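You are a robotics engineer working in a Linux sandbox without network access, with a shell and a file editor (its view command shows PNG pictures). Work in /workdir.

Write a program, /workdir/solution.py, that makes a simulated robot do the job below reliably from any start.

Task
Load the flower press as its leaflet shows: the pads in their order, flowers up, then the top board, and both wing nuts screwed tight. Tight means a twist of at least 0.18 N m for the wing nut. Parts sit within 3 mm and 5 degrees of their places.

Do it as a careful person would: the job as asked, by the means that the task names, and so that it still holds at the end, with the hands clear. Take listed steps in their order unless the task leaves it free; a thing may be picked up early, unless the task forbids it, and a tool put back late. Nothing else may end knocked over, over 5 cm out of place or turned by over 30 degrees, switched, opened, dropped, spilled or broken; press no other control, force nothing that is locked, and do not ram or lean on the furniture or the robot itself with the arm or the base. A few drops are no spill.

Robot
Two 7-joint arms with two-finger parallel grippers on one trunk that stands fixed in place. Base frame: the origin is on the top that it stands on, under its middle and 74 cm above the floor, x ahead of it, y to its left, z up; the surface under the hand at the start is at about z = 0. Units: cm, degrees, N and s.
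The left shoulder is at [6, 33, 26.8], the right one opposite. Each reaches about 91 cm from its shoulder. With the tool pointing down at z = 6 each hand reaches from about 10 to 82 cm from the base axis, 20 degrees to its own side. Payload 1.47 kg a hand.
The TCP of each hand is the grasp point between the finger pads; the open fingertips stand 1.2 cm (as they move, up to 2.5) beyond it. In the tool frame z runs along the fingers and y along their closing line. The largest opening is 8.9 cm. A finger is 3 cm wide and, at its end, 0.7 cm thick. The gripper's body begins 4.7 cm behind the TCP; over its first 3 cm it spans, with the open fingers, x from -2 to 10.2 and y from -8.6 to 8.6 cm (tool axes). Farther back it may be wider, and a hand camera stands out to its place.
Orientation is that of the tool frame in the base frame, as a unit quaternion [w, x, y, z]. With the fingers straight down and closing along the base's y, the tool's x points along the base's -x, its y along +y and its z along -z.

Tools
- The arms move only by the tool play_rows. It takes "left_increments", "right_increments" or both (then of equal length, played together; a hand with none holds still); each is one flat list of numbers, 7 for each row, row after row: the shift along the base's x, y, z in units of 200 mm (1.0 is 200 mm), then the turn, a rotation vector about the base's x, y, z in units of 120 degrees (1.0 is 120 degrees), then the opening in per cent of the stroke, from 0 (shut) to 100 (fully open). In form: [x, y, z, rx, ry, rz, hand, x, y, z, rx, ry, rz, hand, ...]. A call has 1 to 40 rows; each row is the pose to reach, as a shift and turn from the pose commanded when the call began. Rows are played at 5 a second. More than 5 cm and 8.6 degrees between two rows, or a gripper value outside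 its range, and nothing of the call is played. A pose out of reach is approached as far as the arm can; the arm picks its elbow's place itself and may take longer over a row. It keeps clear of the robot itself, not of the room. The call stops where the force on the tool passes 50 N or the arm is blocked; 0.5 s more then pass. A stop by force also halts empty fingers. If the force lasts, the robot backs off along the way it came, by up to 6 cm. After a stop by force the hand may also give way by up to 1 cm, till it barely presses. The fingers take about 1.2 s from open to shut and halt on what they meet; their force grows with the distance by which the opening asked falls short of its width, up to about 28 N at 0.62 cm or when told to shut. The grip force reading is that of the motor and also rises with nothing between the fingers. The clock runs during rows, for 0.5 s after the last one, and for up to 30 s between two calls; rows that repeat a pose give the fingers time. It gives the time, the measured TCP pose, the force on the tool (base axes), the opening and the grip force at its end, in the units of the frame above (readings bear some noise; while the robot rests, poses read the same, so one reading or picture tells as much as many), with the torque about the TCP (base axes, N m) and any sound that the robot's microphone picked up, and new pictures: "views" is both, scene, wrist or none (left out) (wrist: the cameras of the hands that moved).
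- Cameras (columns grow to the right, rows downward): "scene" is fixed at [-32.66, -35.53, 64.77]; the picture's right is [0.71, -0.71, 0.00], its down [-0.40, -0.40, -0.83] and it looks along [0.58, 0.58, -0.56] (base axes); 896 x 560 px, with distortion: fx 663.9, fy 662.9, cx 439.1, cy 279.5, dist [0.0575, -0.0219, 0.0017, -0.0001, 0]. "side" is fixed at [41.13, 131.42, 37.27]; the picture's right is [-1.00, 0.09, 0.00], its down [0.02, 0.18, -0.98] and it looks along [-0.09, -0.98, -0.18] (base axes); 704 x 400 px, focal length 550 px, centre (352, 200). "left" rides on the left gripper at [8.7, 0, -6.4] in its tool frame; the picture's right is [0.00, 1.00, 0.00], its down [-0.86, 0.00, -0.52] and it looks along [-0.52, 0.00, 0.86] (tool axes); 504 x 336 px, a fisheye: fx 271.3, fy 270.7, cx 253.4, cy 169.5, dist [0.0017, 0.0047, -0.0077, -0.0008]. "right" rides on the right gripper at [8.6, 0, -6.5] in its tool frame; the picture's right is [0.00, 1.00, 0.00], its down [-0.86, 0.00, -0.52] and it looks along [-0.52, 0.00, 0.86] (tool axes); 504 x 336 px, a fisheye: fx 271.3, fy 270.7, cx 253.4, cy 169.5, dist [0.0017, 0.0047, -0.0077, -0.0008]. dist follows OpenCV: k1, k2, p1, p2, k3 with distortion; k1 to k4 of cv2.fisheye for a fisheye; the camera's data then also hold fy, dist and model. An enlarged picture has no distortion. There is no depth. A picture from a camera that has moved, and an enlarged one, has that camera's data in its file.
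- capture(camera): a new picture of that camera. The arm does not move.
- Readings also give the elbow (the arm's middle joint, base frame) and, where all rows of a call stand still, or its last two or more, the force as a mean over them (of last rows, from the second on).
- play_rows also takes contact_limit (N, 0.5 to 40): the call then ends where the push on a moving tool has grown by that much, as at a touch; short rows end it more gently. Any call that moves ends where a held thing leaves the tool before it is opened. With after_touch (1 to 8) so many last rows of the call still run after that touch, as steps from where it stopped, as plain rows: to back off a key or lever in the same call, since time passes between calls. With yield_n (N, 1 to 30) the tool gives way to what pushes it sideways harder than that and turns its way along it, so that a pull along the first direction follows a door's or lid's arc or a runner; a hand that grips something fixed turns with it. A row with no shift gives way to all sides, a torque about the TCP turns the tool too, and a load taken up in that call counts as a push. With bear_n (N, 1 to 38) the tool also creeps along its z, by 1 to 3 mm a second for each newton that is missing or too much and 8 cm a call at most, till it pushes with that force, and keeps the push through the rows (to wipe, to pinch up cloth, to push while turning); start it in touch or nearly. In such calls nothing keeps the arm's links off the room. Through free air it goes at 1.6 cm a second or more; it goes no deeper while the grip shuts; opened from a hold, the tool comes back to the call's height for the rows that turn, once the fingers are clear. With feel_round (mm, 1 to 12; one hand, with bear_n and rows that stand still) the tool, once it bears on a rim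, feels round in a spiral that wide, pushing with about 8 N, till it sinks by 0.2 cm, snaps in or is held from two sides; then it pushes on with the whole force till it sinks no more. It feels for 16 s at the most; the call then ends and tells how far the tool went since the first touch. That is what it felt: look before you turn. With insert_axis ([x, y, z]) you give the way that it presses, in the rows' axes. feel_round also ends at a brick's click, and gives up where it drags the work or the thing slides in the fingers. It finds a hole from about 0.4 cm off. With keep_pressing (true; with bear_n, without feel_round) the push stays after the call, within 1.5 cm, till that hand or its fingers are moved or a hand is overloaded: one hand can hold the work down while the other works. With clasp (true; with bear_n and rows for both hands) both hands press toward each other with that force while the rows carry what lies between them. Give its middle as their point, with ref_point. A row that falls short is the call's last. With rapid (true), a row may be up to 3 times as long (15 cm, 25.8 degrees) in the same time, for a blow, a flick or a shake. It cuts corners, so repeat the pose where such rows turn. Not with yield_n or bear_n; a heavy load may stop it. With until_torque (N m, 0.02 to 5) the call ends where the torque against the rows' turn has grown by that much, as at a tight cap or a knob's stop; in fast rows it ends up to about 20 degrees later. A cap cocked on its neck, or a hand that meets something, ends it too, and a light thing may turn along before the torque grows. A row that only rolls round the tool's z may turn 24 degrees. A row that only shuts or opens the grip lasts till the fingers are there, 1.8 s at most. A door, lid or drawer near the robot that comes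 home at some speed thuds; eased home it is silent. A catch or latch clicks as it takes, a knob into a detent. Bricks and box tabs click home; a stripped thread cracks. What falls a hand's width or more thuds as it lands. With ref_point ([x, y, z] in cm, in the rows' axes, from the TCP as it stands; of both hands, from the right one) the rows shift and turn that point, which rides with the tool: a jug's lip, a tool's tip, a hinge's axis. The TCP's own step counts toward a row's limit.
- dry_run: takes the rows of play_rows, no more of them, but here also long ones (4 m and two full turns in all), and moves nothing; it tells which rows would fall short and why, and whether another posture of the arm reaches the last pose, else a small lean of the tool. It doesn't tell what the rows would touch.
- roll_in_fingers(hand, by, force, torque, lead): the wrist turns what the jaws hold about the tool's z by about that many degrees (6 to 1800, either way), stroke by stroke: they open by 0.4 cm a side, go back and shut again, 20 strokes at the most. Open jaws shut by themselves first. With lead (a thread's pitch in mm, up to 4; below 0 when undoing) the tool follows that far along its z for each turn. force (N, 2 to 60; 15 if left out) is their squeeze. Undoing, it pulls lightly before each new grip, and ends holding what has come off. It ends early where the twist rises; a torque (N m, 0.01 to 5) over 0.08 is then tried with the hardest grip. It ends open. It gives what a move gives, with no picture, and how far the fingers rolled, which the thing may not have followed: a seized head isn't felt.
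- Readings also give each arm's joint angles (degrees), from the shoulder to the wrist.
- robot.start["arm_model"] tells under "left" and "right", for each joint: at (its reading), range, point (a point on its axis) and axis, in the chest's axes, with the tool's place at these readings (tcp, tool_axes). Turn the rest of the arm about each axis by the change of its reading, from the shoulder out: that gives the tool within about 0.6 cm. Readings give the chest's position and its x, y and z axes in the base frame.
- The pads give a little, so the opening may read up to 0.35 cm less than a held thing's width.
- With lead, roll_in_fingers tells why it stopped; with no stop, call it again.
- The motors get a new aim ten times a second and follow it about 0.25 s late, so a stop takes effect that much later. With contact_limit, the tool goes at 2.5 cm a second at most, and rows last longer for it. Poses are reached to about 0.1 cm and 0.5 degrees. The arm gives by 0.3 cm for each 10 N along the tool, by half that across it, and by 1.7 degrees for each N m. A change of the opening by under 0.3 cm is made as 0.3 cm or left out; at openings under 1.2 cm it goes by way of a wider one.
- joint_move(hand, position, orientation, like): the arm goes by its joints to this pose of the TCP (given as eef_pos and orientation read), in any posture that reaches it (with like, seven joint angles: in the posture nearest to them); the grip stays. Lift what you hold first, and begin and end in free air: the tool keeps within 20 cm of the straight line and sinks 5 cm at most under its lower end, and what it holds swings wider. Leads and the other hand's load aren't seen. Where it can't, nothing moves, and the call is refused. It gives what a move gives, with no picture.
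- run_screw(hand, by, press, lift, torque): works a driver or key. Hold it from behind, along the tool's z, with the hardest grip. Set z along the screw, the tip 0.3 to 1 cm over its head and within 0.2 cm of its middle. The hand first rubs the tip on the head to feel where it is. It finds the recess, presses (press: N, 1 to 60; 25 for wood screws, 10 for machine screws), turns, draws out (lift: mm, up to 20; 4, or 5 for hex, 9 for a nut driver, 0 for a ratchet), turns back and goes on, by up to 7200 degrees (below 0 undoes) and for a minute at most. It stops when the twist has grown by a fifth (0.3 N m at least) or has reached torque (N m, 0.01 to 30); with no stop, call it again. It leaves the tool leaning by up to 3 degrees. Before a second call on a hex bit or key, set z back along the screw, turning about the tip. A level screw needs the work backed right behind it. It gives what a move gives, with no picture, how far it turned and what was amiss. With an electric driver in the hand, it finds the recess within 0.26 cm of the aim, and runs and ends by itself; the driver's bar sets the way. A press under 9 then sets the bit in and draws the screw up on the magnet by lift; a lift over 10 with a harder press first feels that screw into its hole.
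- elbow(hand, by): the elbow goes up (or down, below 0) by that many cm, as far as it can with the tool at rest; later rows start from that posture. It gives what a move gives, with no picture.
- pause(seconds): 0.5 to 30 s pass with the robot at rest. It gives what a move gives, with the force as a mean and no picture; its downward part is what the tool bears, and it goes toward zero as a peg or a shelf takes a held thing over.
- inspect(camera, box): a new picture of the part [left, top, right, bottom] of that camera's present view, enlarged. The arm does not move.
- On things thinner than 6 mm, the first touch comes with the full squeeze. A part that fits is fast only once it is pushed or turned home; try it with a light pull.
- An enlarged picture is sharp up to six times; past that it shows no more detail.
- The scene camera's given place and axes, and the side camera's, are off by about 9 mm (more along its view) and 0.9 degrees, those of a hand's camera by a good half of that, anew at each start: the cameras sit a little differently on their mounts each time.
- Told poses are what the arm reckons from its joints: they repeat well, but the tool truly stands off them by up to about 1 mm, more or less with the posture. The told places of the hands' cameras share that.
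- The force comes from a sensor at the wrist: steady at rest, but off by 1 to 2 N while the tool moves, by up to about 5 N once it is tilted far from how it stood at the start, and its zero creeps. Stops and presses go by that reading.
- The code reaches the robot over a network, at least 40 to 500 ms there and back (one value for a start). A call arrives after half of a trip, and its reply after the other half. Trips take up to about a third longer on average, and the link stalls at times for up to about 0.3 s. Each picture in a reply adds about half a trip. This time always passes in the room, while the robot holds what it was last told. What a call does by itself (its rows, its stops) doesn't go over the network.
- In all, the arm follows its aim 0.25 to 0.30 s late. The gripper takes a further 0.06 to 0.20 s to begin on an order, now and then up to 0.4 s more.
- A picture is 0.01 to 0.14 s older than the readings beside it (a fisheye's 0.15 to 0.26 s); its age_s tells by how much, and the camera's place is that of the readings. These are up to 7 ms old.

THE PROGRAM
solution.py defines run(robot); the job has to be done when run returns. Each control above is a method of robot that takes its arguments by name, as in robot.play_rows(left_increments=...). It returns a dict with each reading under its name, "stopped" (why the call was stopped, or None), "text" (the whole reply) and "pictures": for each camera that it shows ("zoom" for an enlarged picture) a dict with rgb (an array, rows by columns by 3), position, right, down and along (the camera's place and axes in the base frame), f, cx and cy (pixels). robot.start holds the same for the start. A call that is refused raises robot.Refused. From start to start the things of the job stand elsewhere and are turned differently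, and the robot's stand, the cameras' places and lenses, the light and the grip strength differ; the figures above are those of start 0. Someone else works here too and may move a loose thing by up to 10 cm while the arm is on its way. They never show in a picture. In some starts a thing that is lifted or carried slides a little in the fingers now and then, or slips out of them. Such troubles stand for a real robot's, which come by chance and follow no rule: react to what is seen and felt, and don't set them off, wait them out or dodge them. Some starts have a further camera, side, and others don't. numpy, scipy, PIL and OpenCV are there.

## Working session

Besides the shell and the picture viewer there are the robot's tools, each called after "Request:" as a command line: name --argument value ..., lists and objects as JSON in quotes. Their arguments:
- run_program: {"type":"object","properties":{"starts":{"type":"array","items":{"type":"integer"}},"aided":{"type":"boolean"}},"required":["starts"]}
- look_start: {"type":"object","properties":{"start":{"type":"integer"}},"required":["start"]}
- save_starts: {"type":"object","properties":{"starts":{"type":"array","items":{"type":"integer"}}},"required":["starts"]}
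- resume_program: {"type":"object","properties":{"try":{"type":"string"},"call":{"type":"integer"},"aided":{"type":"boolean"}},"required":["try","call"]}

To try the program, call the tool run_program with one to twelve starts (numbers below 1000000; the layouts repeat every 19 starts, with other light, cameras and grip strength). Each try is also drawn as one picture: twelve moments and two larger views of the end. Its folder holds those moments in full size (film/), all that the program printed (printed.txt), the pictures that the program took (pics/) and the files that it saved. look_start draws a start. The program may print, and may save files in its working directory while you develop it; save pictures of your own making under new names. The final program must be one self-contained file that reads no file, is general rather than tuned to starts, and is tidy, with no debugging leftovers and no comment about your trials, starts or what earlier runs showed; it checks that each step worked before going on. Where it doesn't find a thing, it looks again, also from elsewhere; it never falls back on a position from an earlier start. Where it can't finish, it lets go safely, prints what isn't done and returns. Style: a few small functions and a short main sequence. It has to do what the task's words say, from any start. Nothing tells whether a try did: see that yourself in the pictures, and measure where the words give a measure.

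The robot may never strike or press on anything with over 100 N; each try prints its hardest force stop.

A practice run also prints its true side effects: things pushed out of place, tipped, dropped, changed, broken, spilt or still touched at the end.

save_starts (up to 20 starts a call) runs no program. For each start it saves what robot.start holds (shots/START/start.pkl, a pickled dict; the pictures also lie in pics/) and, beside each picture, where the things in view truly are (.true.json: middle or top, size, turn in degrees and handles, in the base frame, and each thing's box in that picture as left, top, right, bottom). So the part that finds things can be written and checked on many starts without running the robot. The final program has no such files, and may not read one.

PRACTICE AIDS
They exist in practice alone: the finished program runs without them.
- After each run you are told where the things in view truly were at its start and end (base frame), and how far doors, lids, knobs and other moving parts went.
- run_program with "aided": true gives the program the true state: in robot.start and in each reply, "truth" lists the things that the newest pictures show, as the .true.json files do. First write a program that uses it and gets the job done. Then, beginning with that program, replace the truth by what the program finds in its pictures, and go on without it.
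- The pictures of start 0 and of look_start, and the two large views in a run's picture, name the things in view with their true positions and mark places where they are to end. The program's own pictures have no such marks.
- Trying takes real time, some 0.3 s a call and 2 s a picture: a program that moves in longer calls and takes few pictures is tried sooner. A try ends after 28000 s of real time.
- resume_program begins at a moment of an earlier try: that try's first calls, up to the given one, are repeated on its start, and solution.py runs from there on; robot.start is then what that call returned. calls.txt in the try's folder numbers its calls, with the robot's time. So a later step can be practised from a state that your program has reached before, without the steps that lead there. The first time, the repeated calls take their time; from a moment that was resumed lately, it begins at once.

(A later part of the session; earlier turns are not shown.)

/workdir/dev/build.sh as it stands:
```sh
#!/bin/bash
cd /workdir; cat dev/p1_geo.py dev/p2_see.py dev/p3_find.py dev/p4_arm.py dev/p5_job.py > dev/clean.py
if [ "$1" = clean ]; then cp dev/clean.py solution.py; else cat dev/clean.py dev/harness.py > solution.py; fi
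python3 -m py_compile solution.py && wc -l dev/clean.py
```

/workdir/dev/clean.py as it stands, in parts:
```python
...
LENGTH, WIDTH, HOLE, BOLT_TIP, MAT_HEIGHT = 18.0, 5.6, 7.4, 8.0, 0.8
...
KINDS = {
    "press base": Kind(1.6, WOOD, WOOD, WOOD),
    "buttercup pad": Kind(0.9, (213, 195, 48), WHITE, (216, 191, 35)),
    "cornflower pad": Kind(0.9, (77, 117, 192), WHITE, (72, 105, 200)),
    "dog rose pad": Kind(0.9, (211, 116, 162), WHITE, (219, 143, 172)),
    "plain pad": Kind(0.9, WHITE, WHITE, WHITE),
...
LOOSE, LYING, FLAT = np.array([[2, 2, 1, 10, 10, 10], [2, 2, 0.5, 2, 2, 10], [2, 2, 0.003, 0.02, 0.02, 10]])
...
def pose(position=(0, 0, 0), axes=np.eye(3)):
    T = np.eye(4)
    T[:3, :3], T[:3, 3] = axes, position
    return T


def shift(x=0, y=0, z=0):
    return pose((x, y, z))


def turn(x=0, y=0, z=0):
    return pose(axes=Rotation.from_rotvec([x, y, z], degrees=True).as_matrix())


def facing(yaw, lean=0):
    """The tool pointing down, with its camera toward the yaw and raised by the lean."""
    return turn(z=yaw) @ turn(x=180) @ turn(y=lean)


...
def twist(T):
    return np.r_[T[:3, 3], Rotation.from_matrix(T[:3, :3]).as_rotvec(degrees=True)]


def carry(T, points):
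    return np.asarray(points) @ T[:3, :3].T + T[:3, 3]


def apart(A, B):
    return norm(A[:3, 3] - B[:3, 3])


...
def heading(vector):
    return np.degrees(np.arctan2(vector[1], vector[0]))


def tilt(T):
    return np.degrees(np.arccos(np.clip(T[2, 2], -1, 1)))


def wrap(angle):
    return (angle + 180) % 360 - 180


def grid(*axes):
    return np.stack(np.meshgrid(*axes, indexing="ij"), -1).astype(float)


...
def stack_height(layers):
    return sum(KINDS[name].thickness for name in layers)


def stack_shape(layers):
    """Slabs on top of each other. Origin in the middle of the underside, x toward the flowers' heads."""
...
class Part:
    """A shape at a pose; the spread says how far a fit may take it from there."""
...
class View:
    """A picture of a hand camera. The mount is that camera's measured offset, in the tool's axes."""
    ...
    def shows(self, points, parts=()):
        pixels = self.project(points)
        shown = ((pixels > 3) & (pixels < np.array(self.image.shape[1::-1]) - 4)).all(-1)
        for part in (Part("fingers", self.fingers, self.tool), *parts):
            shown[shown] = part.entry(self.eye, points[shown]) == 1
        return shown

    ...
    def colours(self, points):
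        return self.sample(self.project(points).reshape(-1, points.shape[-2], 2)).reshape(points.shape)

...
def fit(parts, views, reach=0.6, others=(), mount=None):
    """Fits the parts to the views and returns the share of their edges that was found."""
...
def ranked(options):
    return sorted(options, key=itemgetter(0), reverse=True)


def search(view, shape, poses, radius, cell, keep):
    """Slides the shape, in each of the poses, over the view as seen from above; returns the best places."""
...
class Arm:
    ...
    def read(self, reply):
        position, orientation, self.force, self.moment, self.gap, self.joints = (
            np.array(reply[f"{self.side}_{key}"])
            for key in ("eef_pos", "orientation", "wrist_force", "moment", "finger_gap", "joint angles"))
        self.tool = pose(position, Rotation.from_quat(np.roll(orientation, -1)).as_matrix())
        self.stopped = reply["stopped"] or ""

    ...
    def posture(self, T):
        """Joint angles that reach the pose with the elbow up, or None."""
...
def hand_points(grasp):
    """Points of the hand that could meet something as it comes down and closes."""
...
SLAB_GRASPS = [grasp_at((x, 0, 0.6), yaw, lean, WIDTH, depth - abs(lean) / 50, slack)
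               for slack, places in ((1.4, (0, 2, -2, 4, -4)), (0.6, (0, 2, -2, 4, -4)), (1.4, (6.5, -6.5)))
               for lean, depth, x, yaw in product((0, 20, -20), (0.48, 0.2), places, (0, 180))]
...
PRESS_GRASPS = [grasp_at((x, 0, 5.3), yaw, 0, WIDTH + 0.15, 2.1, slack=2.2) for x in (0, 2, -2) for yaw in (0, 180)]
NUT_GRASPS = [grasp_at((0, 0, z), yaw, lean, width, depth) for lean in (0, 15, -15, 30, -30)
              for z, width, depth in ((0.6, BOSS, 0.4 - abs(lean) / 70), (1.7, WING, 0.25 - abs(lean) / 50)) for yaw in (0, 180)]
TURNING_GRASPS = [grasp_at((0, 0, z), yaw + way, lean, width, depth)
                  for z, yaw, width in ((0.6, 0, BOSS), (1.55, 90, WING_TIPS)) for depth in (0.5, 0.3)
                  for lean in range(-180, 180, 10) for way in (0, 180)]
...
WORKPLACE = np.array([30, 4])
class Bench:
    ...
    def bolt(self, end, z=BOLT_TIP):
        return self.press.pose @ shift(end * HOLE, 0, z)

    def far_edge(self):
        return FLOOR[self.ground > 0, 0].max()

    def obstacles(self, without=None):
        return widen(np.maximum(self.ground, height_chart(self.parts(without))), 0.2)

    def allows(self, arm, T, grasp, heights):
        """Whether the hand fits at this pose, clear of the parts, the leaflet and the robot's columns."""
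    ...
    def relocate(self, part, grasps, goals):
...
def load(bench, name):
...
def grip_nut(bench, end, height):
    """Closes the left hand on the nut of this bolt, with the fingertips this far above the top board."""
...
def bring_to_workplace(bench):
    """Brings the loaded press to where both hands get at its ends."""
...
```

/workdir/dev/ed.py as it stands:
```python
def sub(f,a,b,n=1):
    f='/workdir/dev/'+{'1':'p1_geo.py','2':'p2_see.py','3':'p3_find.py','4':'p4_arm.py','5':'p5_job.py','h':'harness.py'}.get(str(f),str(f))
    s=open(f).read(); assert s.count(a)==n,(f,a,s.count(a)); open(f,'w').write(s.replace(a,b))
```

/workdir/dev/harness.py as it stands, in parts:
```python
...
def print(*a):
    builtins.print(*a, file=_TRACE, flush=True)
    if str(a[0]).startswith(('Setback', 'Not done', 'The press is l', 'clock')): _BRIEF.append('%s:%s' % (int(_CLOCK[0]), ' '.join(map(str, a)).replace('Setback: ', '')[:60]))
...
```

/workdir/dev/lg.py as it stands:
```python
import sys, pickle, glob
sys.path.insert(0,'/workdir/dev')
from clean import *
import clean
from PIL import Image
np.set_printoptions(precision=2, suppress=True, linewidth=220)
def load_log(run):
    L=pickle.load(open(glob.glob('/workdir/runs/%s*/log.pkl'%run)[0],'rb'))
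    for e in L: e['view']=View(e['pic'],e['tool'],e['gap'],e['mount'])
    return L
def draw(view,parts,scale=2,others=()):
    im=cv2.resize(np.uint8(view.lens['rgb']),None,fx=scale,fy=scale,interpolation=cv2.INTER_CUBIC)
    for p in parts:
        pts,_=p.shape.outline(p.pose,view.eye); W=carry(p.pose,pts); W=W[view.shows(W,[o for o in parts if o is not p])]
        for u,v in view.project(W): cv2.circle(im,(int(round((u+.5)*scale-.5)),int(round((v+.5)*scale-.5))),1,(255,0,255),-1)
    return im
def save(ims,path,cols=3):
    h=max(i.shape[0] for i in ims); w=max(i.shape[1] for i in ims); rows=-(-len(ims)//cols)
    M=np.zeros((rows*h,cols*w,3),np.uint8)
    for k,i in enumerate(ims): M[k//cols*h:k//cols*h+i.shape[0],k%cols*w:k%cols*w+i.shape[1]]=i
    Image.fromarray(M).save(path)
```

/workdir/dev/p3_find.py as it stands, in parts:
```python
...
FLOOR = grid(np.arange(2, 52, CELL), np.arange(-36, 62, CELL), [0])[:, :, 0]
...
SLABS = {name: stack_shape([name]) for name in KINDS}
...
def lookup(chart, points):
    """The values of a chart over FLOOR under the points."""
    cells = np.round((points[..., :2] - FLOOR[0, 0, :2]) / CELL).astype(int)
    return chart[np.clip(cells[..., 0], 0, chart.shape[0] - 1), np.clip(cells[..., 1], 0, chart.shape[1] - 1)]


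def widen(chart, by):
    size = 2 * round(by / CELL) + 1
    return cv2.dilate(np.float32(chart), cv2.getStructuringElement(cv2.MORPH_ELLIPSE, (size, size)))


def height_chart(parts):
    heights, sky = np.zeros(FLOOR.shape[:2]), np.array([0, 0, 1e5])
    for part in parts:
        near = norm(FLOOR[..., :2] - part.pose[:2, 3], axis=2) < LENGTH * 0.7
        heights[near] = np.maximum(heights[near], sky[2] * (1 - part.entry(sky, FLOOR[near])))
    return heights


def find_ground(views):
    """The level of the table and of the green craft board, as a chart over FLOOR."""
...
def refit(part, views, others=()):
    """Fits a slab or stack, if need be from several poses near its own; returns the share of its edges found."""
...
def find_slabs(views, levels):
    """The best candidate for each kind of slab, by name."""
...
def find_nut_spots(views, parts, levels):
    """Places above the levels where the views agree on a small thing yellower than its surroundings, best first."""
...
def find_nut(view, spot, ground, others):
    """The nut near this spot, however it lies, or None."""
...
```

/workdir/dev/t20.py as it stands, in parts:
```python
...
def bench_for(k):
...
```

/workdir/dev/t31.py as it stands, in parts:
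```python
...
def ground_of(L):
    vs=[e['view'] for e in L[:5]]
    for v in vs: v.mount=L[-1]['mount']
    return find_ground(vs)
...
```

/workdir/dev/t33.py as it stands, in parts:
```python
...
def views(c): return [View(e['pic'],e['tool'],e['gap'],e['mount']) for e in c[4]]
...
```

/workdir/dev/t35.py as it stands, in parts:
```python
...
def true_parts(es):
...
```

View /workdir/v/a.png

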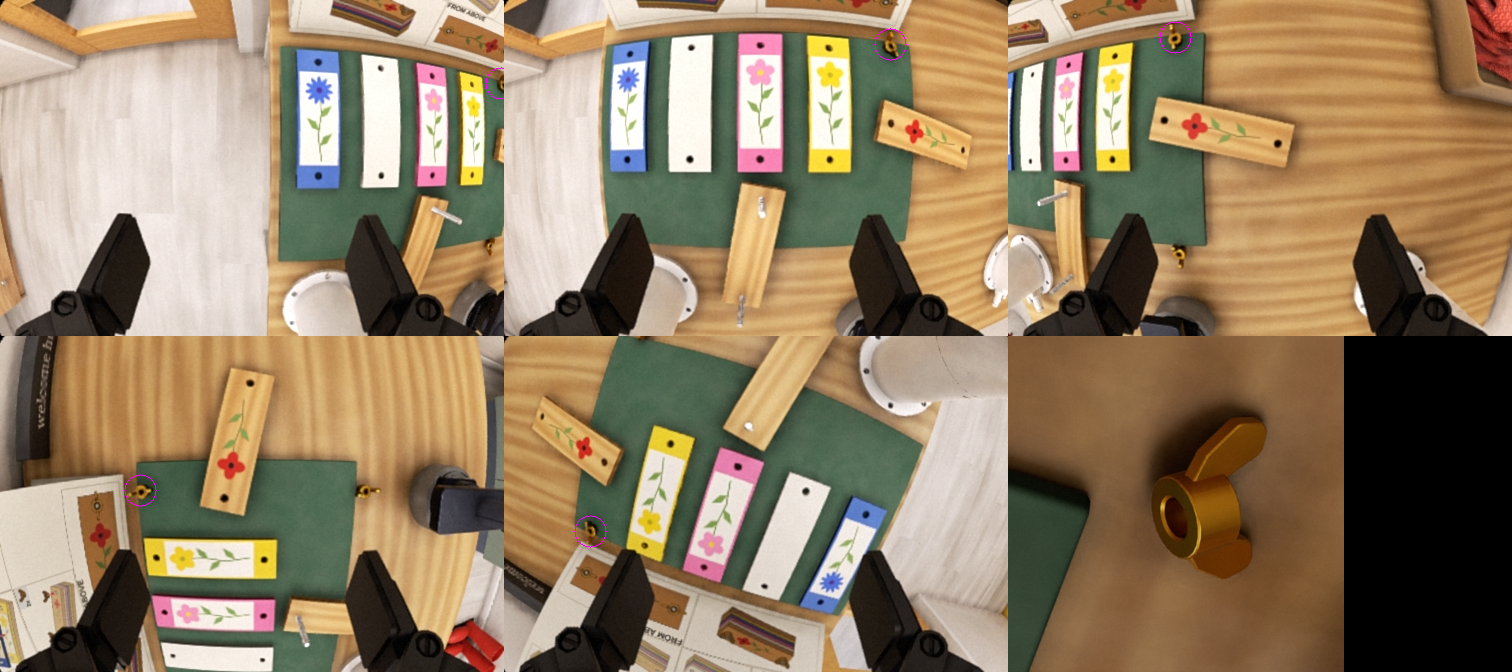

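```bash
cd /workdir/dev && cat t35.py | head -50; cat > t48.py <<'EOF'
from lg import *
L=load_log('012_start30'); es=L[:5]
for e in es: e['view'].mount=L[-1]['mount']
V=[e['view'] for e in es]; g=find_ground(V); print(FLOOR[g>0].min(0),FLOOR[g>0].max(0), lookup(g,np.array([[42.4,-.8],[43,-.8],[43.4,-.8]])))
S=find_slabs(V,{1.6}); parts=list(S.values()); print({n:p.middle for n,p in S.items()})
far=FLOOR[g>0,0].max(); beyond = FLOOR[..., 0] > far + np.where(widen(g, 3) > g, -2, 2)
levels = np.where(beyond | (widen(height_chart(parts), 0.6) > 0), np.nan, 0.6)
print(lookup(levels,np.array([[42.4,-.8]])), find_nut_spots(V,parts,levels))
points = FLOOR + (np.nan_to_num(levels) + 0.7)[..., None] * [0, 0, 1]
ims=[np.uint8(v.colours(points)*v.shows(points,parts)[...,None])[::-1,::-1] for v in V]+[np.uint8(np.dstack([np.isfinite(levels)*255,g*200,g*0]))[::-1,::-1]]
save(ims,'/workdir/v/a.png',3)
EOF
python3 t48.py
```

```text
from t31 import *
import os
if not os.path.exists('/workdir/dev/nutcases.pkl'):
    Z=[];S=[]
    for s in (19,26,34,24,21,23):
        L=load_log('011_start%d'%s); g=ground_of(L); seen=set()
        for i,e in enumerate(L):
            e['mount']=L[-1]['mount']
            if e['pic']['rgb'].shape[1]!=504 or e['pic'].get('model')!='fisheye':
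                key=(e['tag'].split('<')[1:3].__str__(),tuple(np.round(e['tool'][:3,3]/1.5)),round(heading(e['tool'][:,0])/60))
                if key not in seen: seen.add(key); Z.append((s,i,e))
            if e['tag']=='look<survey' and L[i-1]['tag']!='look<survey' or i==0:
                es=[]
                for x in L[i:i+5]:
                    if x['tag']!='look<survey': break
                    es.append(x)
                S.append((s,i,es,g))
        for e in L: e.pop('view',None)
    pickle.dump((Z,S),open('/workdir/dev/nutcases.pkl','wb'))
Z,S=pickle.load(open('/workdir/dev/nutcases.pkl','rb'))
def V(e): return View(e['pic'],e['tool'],e['gap'],e['mount'])
def true_parts(es):
    th={}; nuts=[]
    for e in es:
        for t in e['truth']:
            if t['name']=='wing nut':
                if all(norm(np.array(t['centre'])-n['centre'])>.5 for n in nuts): nuts.append(t)
            else: th[t['name']]=t
    layers,T=true_press(dict(truth=list(th.values())))
    parts=[Part('press',stack_shape(layers),T)] if layers else []
    parts+=[Part(n,SLABS[n],pose(th[n]['centre'])@turn(z=th[n]['yaw'])@shift(z=-KINDS[n].thickness/2)) for n in ORDER if n in th and n not in (layers or [])]
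    return parts,nuts
if __name__=='__main__':
    print(len(Z),len(S)); from collections import Counter; R=Counter()
    for s,i,es,g in S:
        parts,nuts=true_parts(es); vs=[V(e) for e in es]
        levels=np.where((widen(height_chart(parts),0.6)>0)|(FLOOR[...,0]>FLOOR[g>0,0].max()+2),np.nan,0.6)
        sp=find_nut_spots(vs,parts,levels); r=[]
        for n in nuts:
            if n['centre'][2]<4:
                d=norm(sp[:,:2]-n['centre'][:2],axis=1); k=int(np.argmax(d<1.5)) if (d<1.5).any() else -1; r.append(k); R[k]+=1
        if any(k>1 or k<0 for k in r): print(s,i,len(es),len(sp),r,[n['centre'] for n in nuts])
    print(sorted(R.items()))
[14.2 -4.2  0. ] [42.8 39.8  0. ] [0.8 0.  0. ]
{'top board': array([29.51, -7.07,  1.23]), 'plain pad': array([33.47, 26.39,  1.35]), 'press base': array([13.81, 18.53,  4.43]), 'cornflower pad': array([33.48, 35.36,  1.4 ]), 'dog rose pad': array([33.49, 17.42,  1.41]), 'buttercup pad': array([33.49,  8.44,  1.38])}
[nan] [[12.8 -0.6  1.3]
 [13.2 34.2  1.3]
 [ 5.8 40.4  1.3]
 [35.8 40.8  1.3]
 [44.6 47.   1.3]
 [39.8 40.8  1.3]
 [33.2 40.8  1.3]
 [14.6 41.   1.3]
 [27.2 40.6  1.3]
 [20.8 40.8  1.3]]
```

View /workdir/v/a.png

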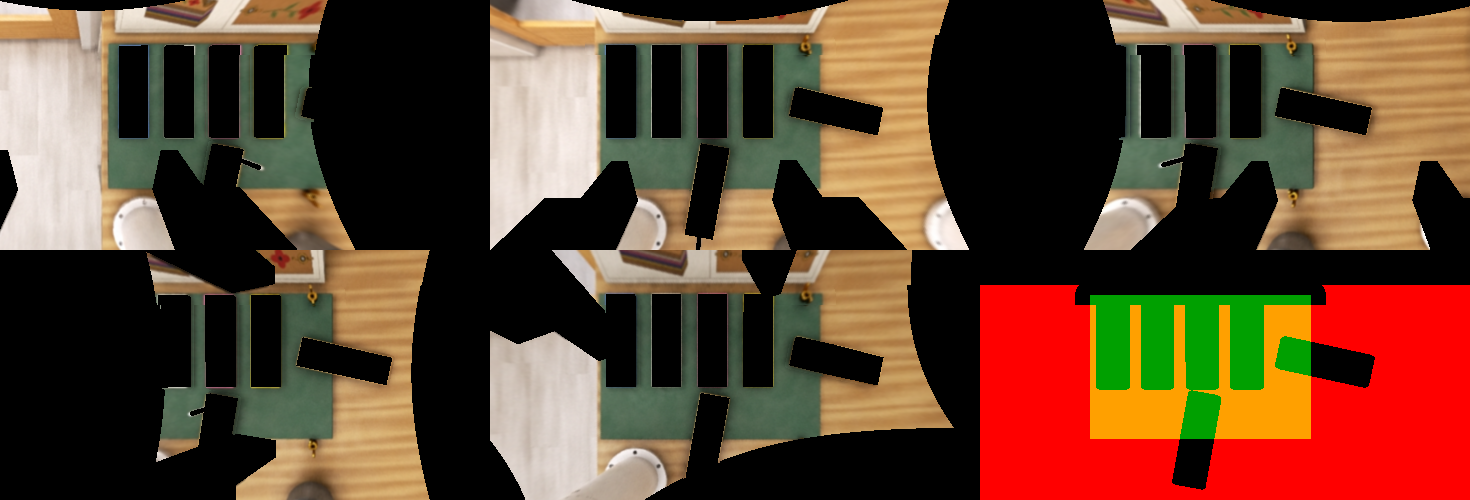

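```bash
cd /workdir/dev && cat > e3.py <<'EOF'
from ed import sub
sub(1,"from scipy.spatial.transform import Rotation","from scipy.ndimage import median_filter\nfrom scipy.spatial.transform import Rotation")
sub(3,"    brass = shown * np.clip([(chart - 20.0 - cv2.medianBlur(chart, 29)) / 30 for chart in yellow], 0, 1)\n",
"""    usual = np.max([median_filter(yellow, size) for size in ((1, 45, 1), (1, 1, 45))], 0)
    brass = shown * np.clip((yellow - 20 - usual) / 30, 0, 1)
""")
sub(3,"yellow = np.uint8(np.clip(100 * np.log((red + green) / blue) - 20, 0, 255))","yellow = np.maximum(100 * np.log((red + green) / blue), 20)")
sub(5,"""        beyond = FLOOR[..., 0] > self.far_edge() + np.where(widen(self.ground, 3) > self.ground, -2, 2)
""","""        beyond = FLOOR[..., 0] > self.far_edge() + 2
""")
EOF
python3 e3.py && ./build.sh && cat > t49.py <<'EOF'
from t35 import *
import time
from collections import Counter
if not os.path.exists('nutcases2.pkl'):
    S2=[]
    for s in (26,33,36,30,34,25,27,21,23,32):
        L=load_log('012_start%d'%s); g=ground_of(L); n=0
        for i,e in enumerate(L):
            e['mount']=L[-1]['mount']
            if e['tag']=='look<survey' and (L[i-1]['tag']!='look<survey' or i==0) and n<5:
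                es=[x for x in L[i:i+5] if x['tag']=='look<survey']; S2.append((s,i,es,g)); n+=1
        for e in L: e.pop('view',None)
    pickle.dump(S2,open('nutcases2.pkl','wb'))
S2=pickle.load(open('nutcases2.pkl','rb'))
if __name__=='__main__':
    R=Counter(); N=[]; t=time.time()
    for s,i,es,g in S[::2]+S2:
        parts,nuts=true_parts(es); vs=[V(e) for e in es]
        levels=np.where((widen(height_chart(parts),0.6)>0)|(FLOOR[...,0]>FLOOR[g>0,0].max()+2),np.nan,0.6)
        sp=find_nut_spots(vs,parts,levels); r=[]
        for n in nuts:
            if n['centre'][2]<4:
                d=norm(sp[:,:2]-n['centre'][:2],axis=1); k=int(np.argmax(d<1.5)) if (d<1.5).any() else -1; r.append(k); R[k]+=1
        N.append(len(sp)-len(r))
        if any(k>1 or k<0 for k in r): print(s,i,len(es),len(sp),r,[n['centre'] for n in nuts],sp[:3,:2].tolist())
    print(sorted(R.items()),np.bincount(np.maximum(N,0)),(time.time()-t)/len(N))
EOF
timeout 550 python3 t49.py
```

```text
1134 dev/clean.py
[(0, 82), (1, 56)] [57 34  6  5] 1.5388282373839735
```

```bash
cd /workdir/dev && cat > t50.py <<'EOF'
from t20 import *
import lg
L=lg.load_log('012_start26'); e=[e for e in L if e['tag'].startswith('look<look_at<find_nuts') and e['tool'][0,3]<16 and abs(e['tool'][1,3]+5.7)<3][0]
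b=bench_for(7); v=View(e['pic'],e['tool'],e['gap'],e['mount']); n=find_nut(v,np.array([11.6,-5.7,1.3]),b.ground,[]); print(n.pose); pickle.dump(n.pose,open('nut7.pkl','wb'))
b.slabs={}; b.layers=list(KINDS); b.press=Part('press',stack_shape(b.layers),shift(34.5,-23.6,0)@turn(z=-32)); b.nuts=[n]
H=b.obstacles(n)
for g in NUT_GRASPS+TURNING_GRASPS:
    T=n.pose@g.pose
    if T[2,2]>-.4: continue
    P=carry(T,hand_points(g)); fl=(P[:,2]-lookup(H,P)+.05); col=norm(P[:,None,:2]-b.columns,axis=2).min()
    print('w%.1f'%g.width,twist(g.pose@turn(x=180))[2],'tilt %.0f cam yaw %.0f roll %.2f floor %.2f at %s col %.1f'%(180-tilt(T),heading(T[:,0]),T[2,1],fl.min(),hand_points(g)[fl.argmin()],col),[a.posture(T) is not None for a in (b.left,b.right)]) if col>7 and fl.min()>-.4 else None
EOF
python3 t50.py | cut -c1-150 | head -40
```

```text
[[ 0.29 -0.53 -0.8  12.43]
 [-0.96 -0.19 -0.22 -5.45]
 [-0.04  0.82 -0.57  1.41]
 [ 0.    0.    0.    1.  ]]
w3.9 0.09227772295323544 tilt 16 cam yaw 17 roll -0.04 floor -0.40 at [1.5  2.65 2.4 ] col 8.9 [True, True]
w3.9 0.32682577497115517 tilt 6 cam yaw 17 roll -0.04 floor -0.16 at [1.5  2.65 2.4 ] col 7.7 [True, True]
w3.9 -0.06093116567056045 tilt 16 cam yaw 17 roll -0.04 floor -0.20 at [1.5  2.65 2.4 ] col 8.9 [True, True]
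w3.9 0.1982682530338471 tilt 6 cam yaw 17 roll -0.04 floor 0.04 at [1.5  2.65 2.4 ] col 7.7 [True, True]
```

```bash
cd /workdir/dev && cat > t51.py <<'EOF'
from lg import *
for s in (36,34,25,27,21,32):
    L=load_log('012_start%d'%s); out=[]
    for e in L:
        if 'tighten' in e['tag']:
            b=[t for t in e['truth'] if t['name']==BASE]; n=sorted([t for t in e['truth'] if t['name']=='wing nut'],key=lambda t:t['centre'][0])
            if b and len(n)==2: out.append(('G' if 'grip_nut' in e['tag'] else 'c')+'%d/%d'%tuple((t['yaw']-b[0]['yaw'])%180 for t in n))
    print(s,*out)
EOF
python3 t51.py; grep -n "" ../runs/012_start26/calls.txt | sed -n '255,275p' | cut -c1-120; grep -n "443.9\|44[0-3]\.[0-9] " ../runs/012_start26/calls.txt | cut -c1-120
```

```text
36 G89/91 c115/91 G115/91 c117/90 G117/90 c115/90
34 G73/111 c98/111 G98/111 c101/86 G101/86 c97/86
25 G72/72 c97/72 G97/72 c98/73 G98/73 c97/74
27 G75/74 c114/74 G114/74 c115/78 G115/78 c101/79 G101/79 c101/79
21 G85/10 c111/10 G111/10 G111/10 c113/110 G113/110 c111/110
32 G151/156 c3/156 G3/156 c5/154 G5/154 c2/155
255:255 437.8 s play_rows
256:256 438.6 s play_rows
257:257 439.3 s play_rows
258:258 440.5 s play_rows
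259:259 441.5 s play_rows
260:260 442.9 s joint_move
261:261 443.9 s pause
262:262 444.0 s capture
263:263 446.2 s play_rows
264:264 447.0 s play_rows
265:265 447.8 s play_rows
266:266 449.7 s joint_move
267:267 451.2 s joint_move
268:268 452.6 s joint_move
269:269 454.5 s joint_move
270:270 455.6 s pause
271:271 455.6 s capture
272:272 457.6 s joint_move
273:273 459.5 s joint_move
274:274 460.6 s pause
275:275 460.6 s capture
258:258 440.5 s play_rows
259:259 441.5 s play_rows
260:260 442.9 s joint_move
261:261 443.9 s pause
```

```bash
cd /workdir/dev && grep -n "thread_slab \[" ../runs/012_*/trace.txt | sed 's/.*012_start//; s/trace.txt:[0-9]*://; s/press press.*err/err/' | awk '{$2="";$3="";print}' | cut -c1-110 | awk '{ if ($0 ~ /False/ || 1) print }' | python3 -c "
import sys,re
for l in sys.stdin:
    g=list(map(float,re.search(r'grip \[(.*?)\]',l).group(1).split()))
    if 'False' in l or max(map(abs,g[3:]))>2 or abs(g[1])>.2 or abs(g[2]-2.28)>.25: print(l.rstrip())
"; grep -n -B12 "the cornflower pad is not in the f" ../runs/012_start21/trace.txt | cut -c1-190; cat > t52.py <<'EOF'
from lg import *
L=load_log('012_start21'); es=[e for e in L if 'thread_slab' in e['tag'] and 160<e['clock']<185]; ims=[]
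for e in es:
    t=[t for t in e['truth'] if t['name']=='cornflower pad']; print(e['clock'],t, e['tool'][:3,3])
    p=Part('c',SLABS['cornflower pad'],e['tool']@inv(SLAB_GRASPS[0].pose)); print(refit(p,[e['view']]),twist(inv(p.pose)@e['tool']@turn(x=180))); ims.append(draw(e['view'],[p],2)[:560,150:860])
save(ims,'/workdir/v/a.png',2)
EOF
python3 t52.py
```

```text
109-   . 163.7 l feel<pick<load [34.15 34.76  3.1 ] yaw -2 lean 0 F [-0.4 -0.3  0.3] Mz 0.00 gap 6.96 J [ -4  -9   0 167   0  22  -5]  
110-   . 165.2 l grip<close_on<pick<load [34.14 34.76  3.11] yaw -2 lean 0 F [-0.2 -0.3  0.4] Mz 0.00 gap 5.60 J [ -4  -9   0 167   0  22  -5]  
111-   . 166.6 l move<pick<load [34.1  34.75 11.56] yaw -2 lean 0 F [-0.4 -0.2  0. ] Mz -0.01 gap 5.60 J [ -3 -28   0 163   0  45  -5]  
112-   . 168.5 l travel<travel<thread_slab [32.77  9.64 11.58] yaw 1 lean 0 F [-0.4  0.2 -0.1] Mz -0.01 gap 5.60 J [ 40 -12   2 150   0  42  42]  
113-   . 171.0 l travel<travel<thread_slab [ 31.44 -15.25  11.57] yaw 4 lean 0 F [-0.5  0.  -0.1] Mz 0.00 gap 5.60 J [ 62  22   0 108   0  50  66]  
114-   . 172.1 pic 19 look<thread_slab<load
115-   . 174.7 l move<thread_slab [ 31.63 -23.99  11.49] yaw 4 lean 10 F [-0.5  0.1  0. ] Mz -0.02 gap 5.60 J [66 45  1 68 -3 76 72]  
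116-   . 176.8 l feel<thread_slab [ 31.6  -24.01   9.73] yaw 4 lean 10 F [-0.6  0.  -0.7] Mz -0.02 gap 5.60 J [66 46  1 70 -3 74 72] row 7 (left hand): the force on the tool changed by as mu
117-176.8 thread_slab [0.3s] False grip [-0.32 -0.11  2.08  9.51  0.92  0.36] press press [ 31.9  -23.85   4.  ] y4 t0 F err [ 0.   -0.15  0.  ] y-0.2 t0
118-   . 178.5 l move<rise<thread_slab [ 31.63 -23.96  11.32] yaw 4 lean 10 F [-0.5 -0.2  0. ] Mz -0.01 gap 5.60 J [66 45  1 69 -3 75 72]  
119-   . 179.9 l travel<thread_slab<load [ 31.   -15.46  11.4 ] yaw 4 lean 10 F [ 0.  -0.1 -0.2] Mz 0.00 gap 5.60 J [63 28  0 97 -3 64 69]  
120-   . 181.0 pic 20 look<thread_slab<load
121:Setback: the cornflower pad is not in the fingers as it was
172.1 [{'name': 'cornflower pad', 'centre': [26.1, -15.6, 9.7], 'size': [18.0, 5.6, 0.9], 'yaw': 4.0, 'tilt': 0, 'foot_top_z': [9.2, 10.2]}] [ 31.43 -15.25  11.56]
0.5107104 [-0.32 -0.11  2.08  9.51  0.92  0.36]
181.0 [{'name': 'cornflower pad', 'centre': [25.7, -15.7, 10.3], 'size': [18.0, 5.6, 0.9], 'yaw': 5.0, 'tilt': 12, 'foot_top_z': [8.3, 12.3]}] [ 31.   -15.51  11.39]
0.37337098 [-0.19 -0.06  1.91  3.98  0.3  -1.8 ]Traceback (most recent call last):
  File "<string>", line 4, in <module>
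    g=list(map(float,re.search(r'grip \[(.*?)\]',l).group(1).split()))
                     ^^^^^^^^^^^^^^^^^^^^^^^^^^^^^^^^^^^^
AttributeError: 'NoneType' object has no attribute 'group'
```

View /workdir/v/a.png

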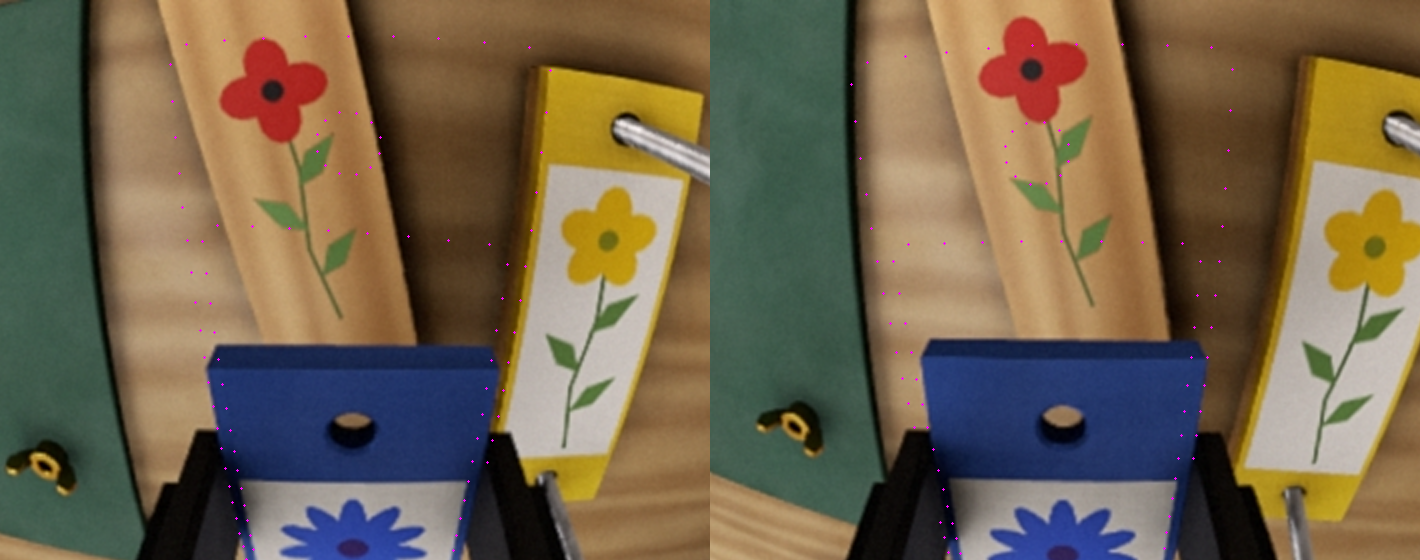

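```bash
cd /workdir/dev && cat > t53.py <<'EOF'
from lg import *
import os
if not os.path.exists('heldslabs.pkl'):
    H=[]
    for r in ['012_start%d'%s for s in (26,33,36,30,34,25,27,21,23,32)]+['011_start%d'%s for s in (19,26,34,24,21,23)]:
        for e in load_log(r):
            if 'thread_slab' in e['tag']: e.pop('view'); H.append((r,e))
    pickle.dump(H,open('heldslabs.pkl','wb'))
H=pickle.load(open('heldslabs.pkl','rb'))
HELD=np.array([2,0.5,1,1.5,10,1.5])
if __name__=='__main__':
  A=[];B=[]
  for r,e in H:
    v=View(e['pic'],e['tool'],e['gap'],e['mount']); ts=[t for t in e['truth'] if t['name'] in ORDER and t['centre'][2]>8.5]
    if not ts: print(r,e['clock'],'none held'); continue
    t=ts[0]; h=KINDS[t['name']].thickness
    T=v.tool@inv(SLAB_GRASPS[0].pose); T=T@turn(z=180*(abs(wrap(heading(T[:,0])-t['yaw']))>90)); x=(carry(inv(T),t['centre']))[0]; x0=min((0,2,-2,4,-4),key=lambda a:abs(a-x)) if abs(x)<4.5 else 0
    T=T@shift(x=x0); p=Part('s',SLABS[t['name']],T); s1=refit(p,[v]); e1=carry(inv(p.pose),t['centre'])-[0,0,h/2]; w1=twist(inv(T)@p.pose)[3:]
    o=[]
    for d in sorted(np.arange(-7.2,7.3,1.2),key=abs):
        p=Part('s',SLABS[t['name']],T@shift(x=d),HELD); fit([p],[v],.8); o.append((fit([p],[v],.3),d,p.pose))
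    o=ranked(o); s2,d,P=o[0]; e2=carry(inv(P),t['centre'])-[0,0,h/2]; w2=twist(inv(T)@P)[3:]; wrong=max([s for s,_,Q in o if apart(P,Q)>.8],default=0)
    A.append([s1,*e1,*w1]); B.append([s2,*e2,*w2,wrong])
    if s2<.7 or s1<.65 or norm(e2[:2])>.4 or wrong>s2-.1: print(r,e['clock'],t['name'][:5],'%.2f'%s1,e1,w1,'| %.2f %.2f'%(s2,wrong),e2,w2)
  for X in (A,B): print(np.percentile(X,[5,50,95],axis=0))
EOF
timeout 570 python3 t53.py
```

```text
012_start26 322.3 top b 0.84 [-0.04 -0.05  0.17] [-1.98 -0.29 -0.02] | 0.62 0.57 [-0.03  0.04 -0.04] [ 0.15 -1.89 -0.53]
012_start36 305.3 top b 0.75 [ 0.13  0.08 -0.13] [-5.31 -0.26 -0.23] | 0.72 0.62 [ 0.1   0.12 -0.1 ] [-0.31 -0.28 -0.21]
012_start21 172.1 cornf 0.51 [-5.69  0.16 -0.12] [-9.51 -0.92 -0.36] | 0.67 0.67 [-0.41  0.21 -0.04] [0.01 0.22 0.05]
012_start21 181.0 cornf 0.37 [-5.47  0.18  0.3 ] [-3.98 -0.3   1.8 ] | 0.91 0.58 [ 0.18  0.13 -0.05] [-0.27  6.71 -0.12]
011_start19 804.4 top b 0.78 [0.02 0.16 0.07] [-0.58  0.19 -0.37] | 0.76 0.68 [0.02 0.17 0.08] [-0.17  0.19 -0.37]
011_start19 1005.4 top b 0.68 [-0.01  0.11  0.01] [-3.29 -1.1  -0.28] | 0.65 0.56 [-0.01  0.14  0.04] [ 0.24 -1.04 -0.25]
011_start23 508.3 top b 0.81 [ 0.08  0.12 -0.02] [-1.06  9.23 -0.1 ] | 0.66 0.65 [-0.85 -0.13 -0.69] [0.03 4.79 1.31]
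[[ 0.75 -0.1  -0.08 -0.09 -2.39 -0.37 -0.32]
 [ 0.93  0.02  0.03 -0.02  0.    0.08 -0.1 ]
 [ 0.97  0.14  0.18  0.13  0.85  0.44  0.08]]
[[ 0.71 -0.1  -0.09 -0.1  -0.34 -0.37 -0.32  0.58]
 [ 0.93  0.02  0.02 -0.02  0.02  0.09 -0.09  0.71]
 [ 0.97  0.14  0.2   0.12  0.41  0.51  0.08  0.77]]
```

```bash
cd /workdir/dev && cat > t54.py <<'EOF'
from lg import *
import glob,os
def poly(t): return carry(pose(t['centre'])@turn(z=t['yaw']),grid(np.linspace(-1,1,61)*t['size'][0]/2,np.linspace(-1,1,19)*t['size'][1]/2,[0]).reshape(-1,3))[:,:2]
from scipy.spatial import cKDTree
for d in sorted(glob.glob('/workdir/runs/01[12]_start*')):
    L=pickle.load(open(d+'/log.pkl','rb')); tr=open(d+'/trace.txt').read().split('\n'); th={}
    sb=[(float(tr[i-1].split()[1]) if tr[i-1].startswith('   .') else 0,l) for i,l in enumerate(tr) if l.startswith('Setback') and any(k in l for k in('met some','missed','left the tool','not where'))]
    for c,l in sb:
        a={t['name']:t for e in L if e['clock']<=c for t in e['truth']}; b={t['name']:t for e in L if c<e['clock']<c+30 for t in e['truth']}
        mv=[n for n in ORDER+[BASE] if n in a and n in b and norm(np.array(a[n]['centre'])-b[n]['centre'])>.8]
        for n in mv:
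            gaps=sorted((round(cKDTree(poly(b[n])).query(poly(o))[0].min(),1),k[:5]) for k,o in b.items() if k!=n and k in KINDS)
            print(os.path.basename(d),c,l[9:40],n,a[n]['centre'],a[n]['yaw'],'->',b[n]['centre'],b[n]['yaw'],'t',b[n]['tilt'],gaps[:2])
EOF
python3 t54.py | sed 's/np.float64//g' | cut -c1-220
```

```text
011_start23 129.7 the hand met something over the buttercup pad [38.2, 19.1, 1.3] 0.0 -> [32.8, 21.4, 1.3] -1.0 t 0 [((1.0), 'dog r'), ((5.5), 'top b')]
011_start24 176.2 the left arm fell short: stoppe cornflower pad [33.7, 35.4, 1.3] 0.0 -> [36.1, -4.0, 2.3] -15.0 t 21 [((0.0), 'top b'), ((10.2), 'butte')]
011_start24 450.5 the hand met something over the dog rose pad [31.9, 10.0, 1.3] 0.0 -> [34.6, 14.4, 1.3] 1.0 t 0 [((6.3), 'plain'), ((9.2), 'top b')]
011_start26 191.6 the fingers missed the dog rose dog rose pad [33.7, 17.4, 1.3] 0.0 -> [28.7, 10.3, 1.3] -1.0 t 0 [((8.4), 'top b'), ((10.4), 'plain')]
012_start25 276.7 the fingers missed the plain pa plain pad [37.9, 30.1, 1.3] 0.0 -> [38.7, 39.9, 1.3] 2.0 t 0 [((31.2), 'top b'), ((45.7), 'cornf')]
012_start26 226.0 the hand met something over the plain pad [33.7, 26.4, 1.3] 0.0 -> [28.4, 27.5, 1.3] -1.0 t 0 [((25.6), 'top b'), ((41.4), 'cornf')]
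012_start27 184.3 the hand met something over the cornflower pad [37.3, 50.5, 1.3] 1.0 -> [29.5, 48.7, 1.3] 3.0 t 0 [((1.7), 'plain'), ((10.7), 'dog r')]
012_start27 328.1 the left arm fell short: stoppe plain pad [37.5, 41.5, 1.3] 1.0 -> [32.8, 19.5, 1.3] 11.0 t 0 [((0.2), 'top b'), ((25.8), 'butte')]
012_start32 198.7 the left arm fell short: stoppe dog rose pad [38.7, 22.4, 1.3] 0.0 -> [38.8, 11.1, 2.0] -18.0 t 7 [((0.0), 'top b'), ((12.1), 'plain')]
```

```bash
cd /workdir/dev && cat > e4.py <<'EOF'
from ed import sub
sub(1,"LOOSE, LYING, FLAT = np.array([[2, 2, 1, 10, 10, 10], [2, 2, 0.5, 2, 2, 10], [2, 2, 0.003, 0.02, 0.02, 10]])",
"""LOOSE, LYING, FLAT, HELD = np.array([[2, 2, 1, 10, 10, 10], [2, 2, 0.5, 2, 2, 10],
                                     [2, 2, 0.003, 0.02, 0.02, 10], [2, 0.5, 1, 1.5, 10, 1.5]])""")
sub(3,'''    start, best, flat = part.pose, (-1, None), part.spread is FLAT
    ray = (part.middle - views[0].eye) / norm(part.middle - views[0].eye)
    for step, angle in product((0, -0.6, 0.6), (0, -6, 6)):
        part.pose = start @ shift(y=step) @ turn(z=angle / 2) if flat else pose(step * ray) @ start @ turn(x=angle)
        fit([part], views, 0.8, others)
        best = max(best, (fit([part], views, 0.3, others), part.pose), key=itemgetter(0))
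        if best[0] > (0.85 if flat else 0.72):
            break
''','''    best, nudges = (-1, None), product((0, -0.6, 0.6), (0, -6, 6))
    ray = (part.middle - views[0].eye) / norm(part.middle - views[0].eye)
    if part.spread is HELD:
        starts = [part.pose @ shift(x) for x in sorted(range(-7, 8), key=abs)]
    elif part.spread is FLAT:
        starts = [part.pose @ shift(y=step) @ turn(z=angle / 2) for step, angle in nudges]
    else:
        starts = [pose(step * ray) @ part.pose @ turn(x=angle) for step, angle in nudges]
    for part.pose in starts:
        fit([part], views, 0.8, others)
        best = max(best, (fit([part], views, 0.3, others), part.pose), key=itemgetter(0))
        if best[0] > (0.72 if part.spread is LOOSE else 0.85):
            break
''')
sub(5,"slab.pose, slab.spread = arm.tool @ inv(grip), LOOSE","slab.pose, slab.spread = arm.tool @ inv(grip), HELD")
sub(5,"if share > 0.55:\n                    self.layers","if share > 0.5:\n                    self.layers")
sub(5,"        clear = (norm(points[:, None, :2] - self.columns, axis=2).min() > 8\n","        clear = ((norm(points[:, None, :2] - self.columns, axis=2) > [8, 8, 6.5]).all()\n")
sub(4,"for depth in (0.5, 0.3)\n","for depth in (0.5, 0.3, 0.1)\n")
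sub(5,'''def bring_to_workplace(bench):
    """Brings the loaded press to where both hands get at its ends."""
    press = bench.press
    if press.spread is FLAT and norm(press.pose[:2, 3] - WORKPLACE) < 9 and abs(press.pose[1, 0]) < 0.35:
        return True
    bench.relocate(press, PRESS_GRASPS, bench.places(press, (0, 180))[:20])
    return False


def tighten(bench, end):
    """Turns this nut tight while the right hand keeps the press from turning along."""
    if not bring_to_workplace(bench):
        return False
    left, right = bench.left, bench.right
    station = grip_nut(bench, end, 0.3)
    fence = bench.bolt(-end, 6.4) @ facing(90 + 90 * end, -15)
''','''def fence_at(T, end):
    """Where the right hand straddles this end of a press in the pose T."""
    return T @ shift(end * HOLE, 0, stack_height(KINDS)) @ facing(90 - 90 * end, -15)


def workable(bench, T, end):
    """Whether, with the press in the pose T, the left hand gets at this end and the right hand at the other."""
    hands = (bench.left, T @ shift(end * HOLE, 0, 9.2) @ facing(-heading(T[:, 0]))), (bench.right, fence_at(T, -end))
    return abs(T[1, 0]) < 0.35 and all(bench.allows(*hand, NUT_GRASPS[0], bench.ground) for hand in hands)


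def tighten(bench, end):
    """Turns this nut tight while the right hand keeps the press from turning along."""
    left, right, press = bench.left, bench.right, bench.press
    if press.spread is not FLAT or not workable(bench, press.pose, end):
        places = [T for T in bench.places(press, (0, 180))
                  if all(workable(bench, T @ turn(z=slack), either) for slack, either in product((-8, 8), (-1, 1)))]
        bench.relocate(press, PRESS_GRASPS, places[:20])
        return False
    station, fence = grip_nut(bench, end, 0.3), fence_at(press.pose, -end)
''')
sub(5,'''partial(tighten, end=1)),
             ("check that the first wing nut is still tight", partial(tighten, end=-1))]''','''partial(tighten, end=1))]''')
EOF
python3 e4.py && ./build.sh && cat > t55.py <<'EOF'
from t20 import *
for k in range(19):
    b=bench_for(k); b.slabs={}; b.nuts=[]; b.layers=list(KINDS); b.press=Part('press',stack_shape(b.layers),shift(34,-22)@turn(z=-30),FLAT); t=time.time()
    P=[T for T in b.places(b.press,(0,180)) if all(workable(b,T@turn(z=s),e) for s,e in product((-8,8),(-1,1)))]
    print(k,len(P),[(*T[:3,3].round(1).tolist(),round(heading(T[:,0]))) for T in P[:4]],'%.1fs'%(time.time()-t))
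for end in (-1,1):
  for x in range(24,38,2): print(x,''.join('#' if workable(b,shift(x,y),end) else '.' for y in range(-24,18,2)))
EOF
timeout 500 python3 t55.py; ls ../shots | tr '\n' ' '
```

```text
1143 dev/clean.py
0 20 [(30.0, 4.0, 0.8, 0), (30.0, 2.0, 0.8, 0), (30.0, 4.0, 0.8, 180), (30.0, 2.0, 0.8, 180)] 1.5s
1 8 [(34.0, 0.0, 0.0, 0), (34.0, 0.0, 0.0, 180), (34.0, 12.0, 0.8, 0), (34.0, 12.0, 0.8, 180)] 1.5s
2 32 [(30.0, 4.0, 0.8, 0), (32.0, 4.0, 0.8, 0), (32.0, 2.0, 0.8, 0), (30.0, 2.0, 0.8, 0)] 1.8s
3 20 [(30.0, 4.0, 0.8, 0), (30.0, 2.0, 0.8, 0), (30.0, 4.0, 0.8, 180), (30.0, 2.0, 0.8, 180)] 1.3s
4 8 [(34.0, 0.0, 0.0, 0), (34.0, 0.0, 0.0, 180), (34.0, 12.0, 0.8, 0), (34.0, 12.0, 0.8, 180)] 1.5s
5 20 [(30.0, 4.0, 0.8, 0), (30.0, 2.0, 0.8, 0), (30.0, 4.0, 0.8, 180), (30.0, 2.0, 0.8, 180)] 1.5s
6 30 [(30.0, 4.0, 0.8, 0), (32.0, 4.0, 0.8, 0), (34.0, 4.0, 0.8, 0), (34.0, 6.0, 0.8, 0)] 1.8s
7 20 [(30.0, 4.0, 0.8, 0), (30.0, 2.0, 0.8, 0), (30.0, 4.0, 0.8, 180), (30.0, 2.0, 0.8, 180)] 1.4s
8 16 [(30.0, 4.0, 0.0, 0), (32.0, 4.0, 0.0, 0), (32.0, 2.0, 0.0, 0), (30.0, 2.0, 0.0, 0)] 1.8s
9 24 [(34.0, 6.0, 0.8, 0), (32.0, 6.0, 0.8, 0), (34.0, 6.0, 0.8, 180), (32.0, 6.0, 0.8, 180)] 1.7s
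10 12 [(34.0, 10.0, 0.8, 0), (34.0, 10.0, 0.8, 180), (32.0, 10.0, 0.8, 0), (34.0, 12.0, 0.8, 0)] 1.5s
11 20 [(30.0, 4.0, 0.8, 0), (30.0, 2.0, 0.8, 0), (30.0, 4.0, 0.8, 180), (30.0, 2.0, 0.8, 180)] 1.5s
12 20 [(30.0, 4.0, 0.8, 0), (30.0, 2.0, 0.8, 0), (30.0, 4.0, 0.8, 180), (30.0, 2.0, 0.8, 180)] 1.3s
13 24 [(34.0, 6.0, 0.8, 0), (32.0, 6.0, 0.8, 0), (34.0, 6.0, 0.8, 180), (32.0, 6.0, 0.8, 180)] 1.6s
14 2 [(32.0, 12.0, 0.8, 0), (32.0, 12.0, 0.8, 180)] 1.0s
15 26 [(30.0, 4.0, 0.0, 0), (32.0, 4.0, 0.0, 0), (32.0, 2.0, 0.0, 0), (30.0, 2.0, 0.0, 0)] 2.0s
16 38 [(30.0, 4.0, 0.8, 0), (32.0, 4.0, 0.8, 0), (32.0, 2.0, 0.8, 0), (30.0, 2.0, 0.8, 0)] 1.7s
17 26 [(30.0, 4.0, 0.0, 0), (32.0, 4.0, 0.0, 0), (32.0, 2.0, 0.0, 0), (30.0, 2.0, 0.0, 0)] 2.1s
18 28 [(30.0, 4.0, 0.8, 0), (32.0, 4.0, 0.8, 0), (34.0, 6.0, 0.8, 0), (30.0, 4.0, 0.8, 180)] 1.6s
24 .....#############...
26 ....###############..
28 .##################..
30 ####################.
32 #####################
34 #####################
36 .....................
24 ................#####
26 ..............#######
28 .............########
30 ............#########
32 ............#########
34 ............#########
36 ...........##########
0 1 10 11 12 13 14 15 16 17 18 2 3 4 5 6 7 8 9 
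```

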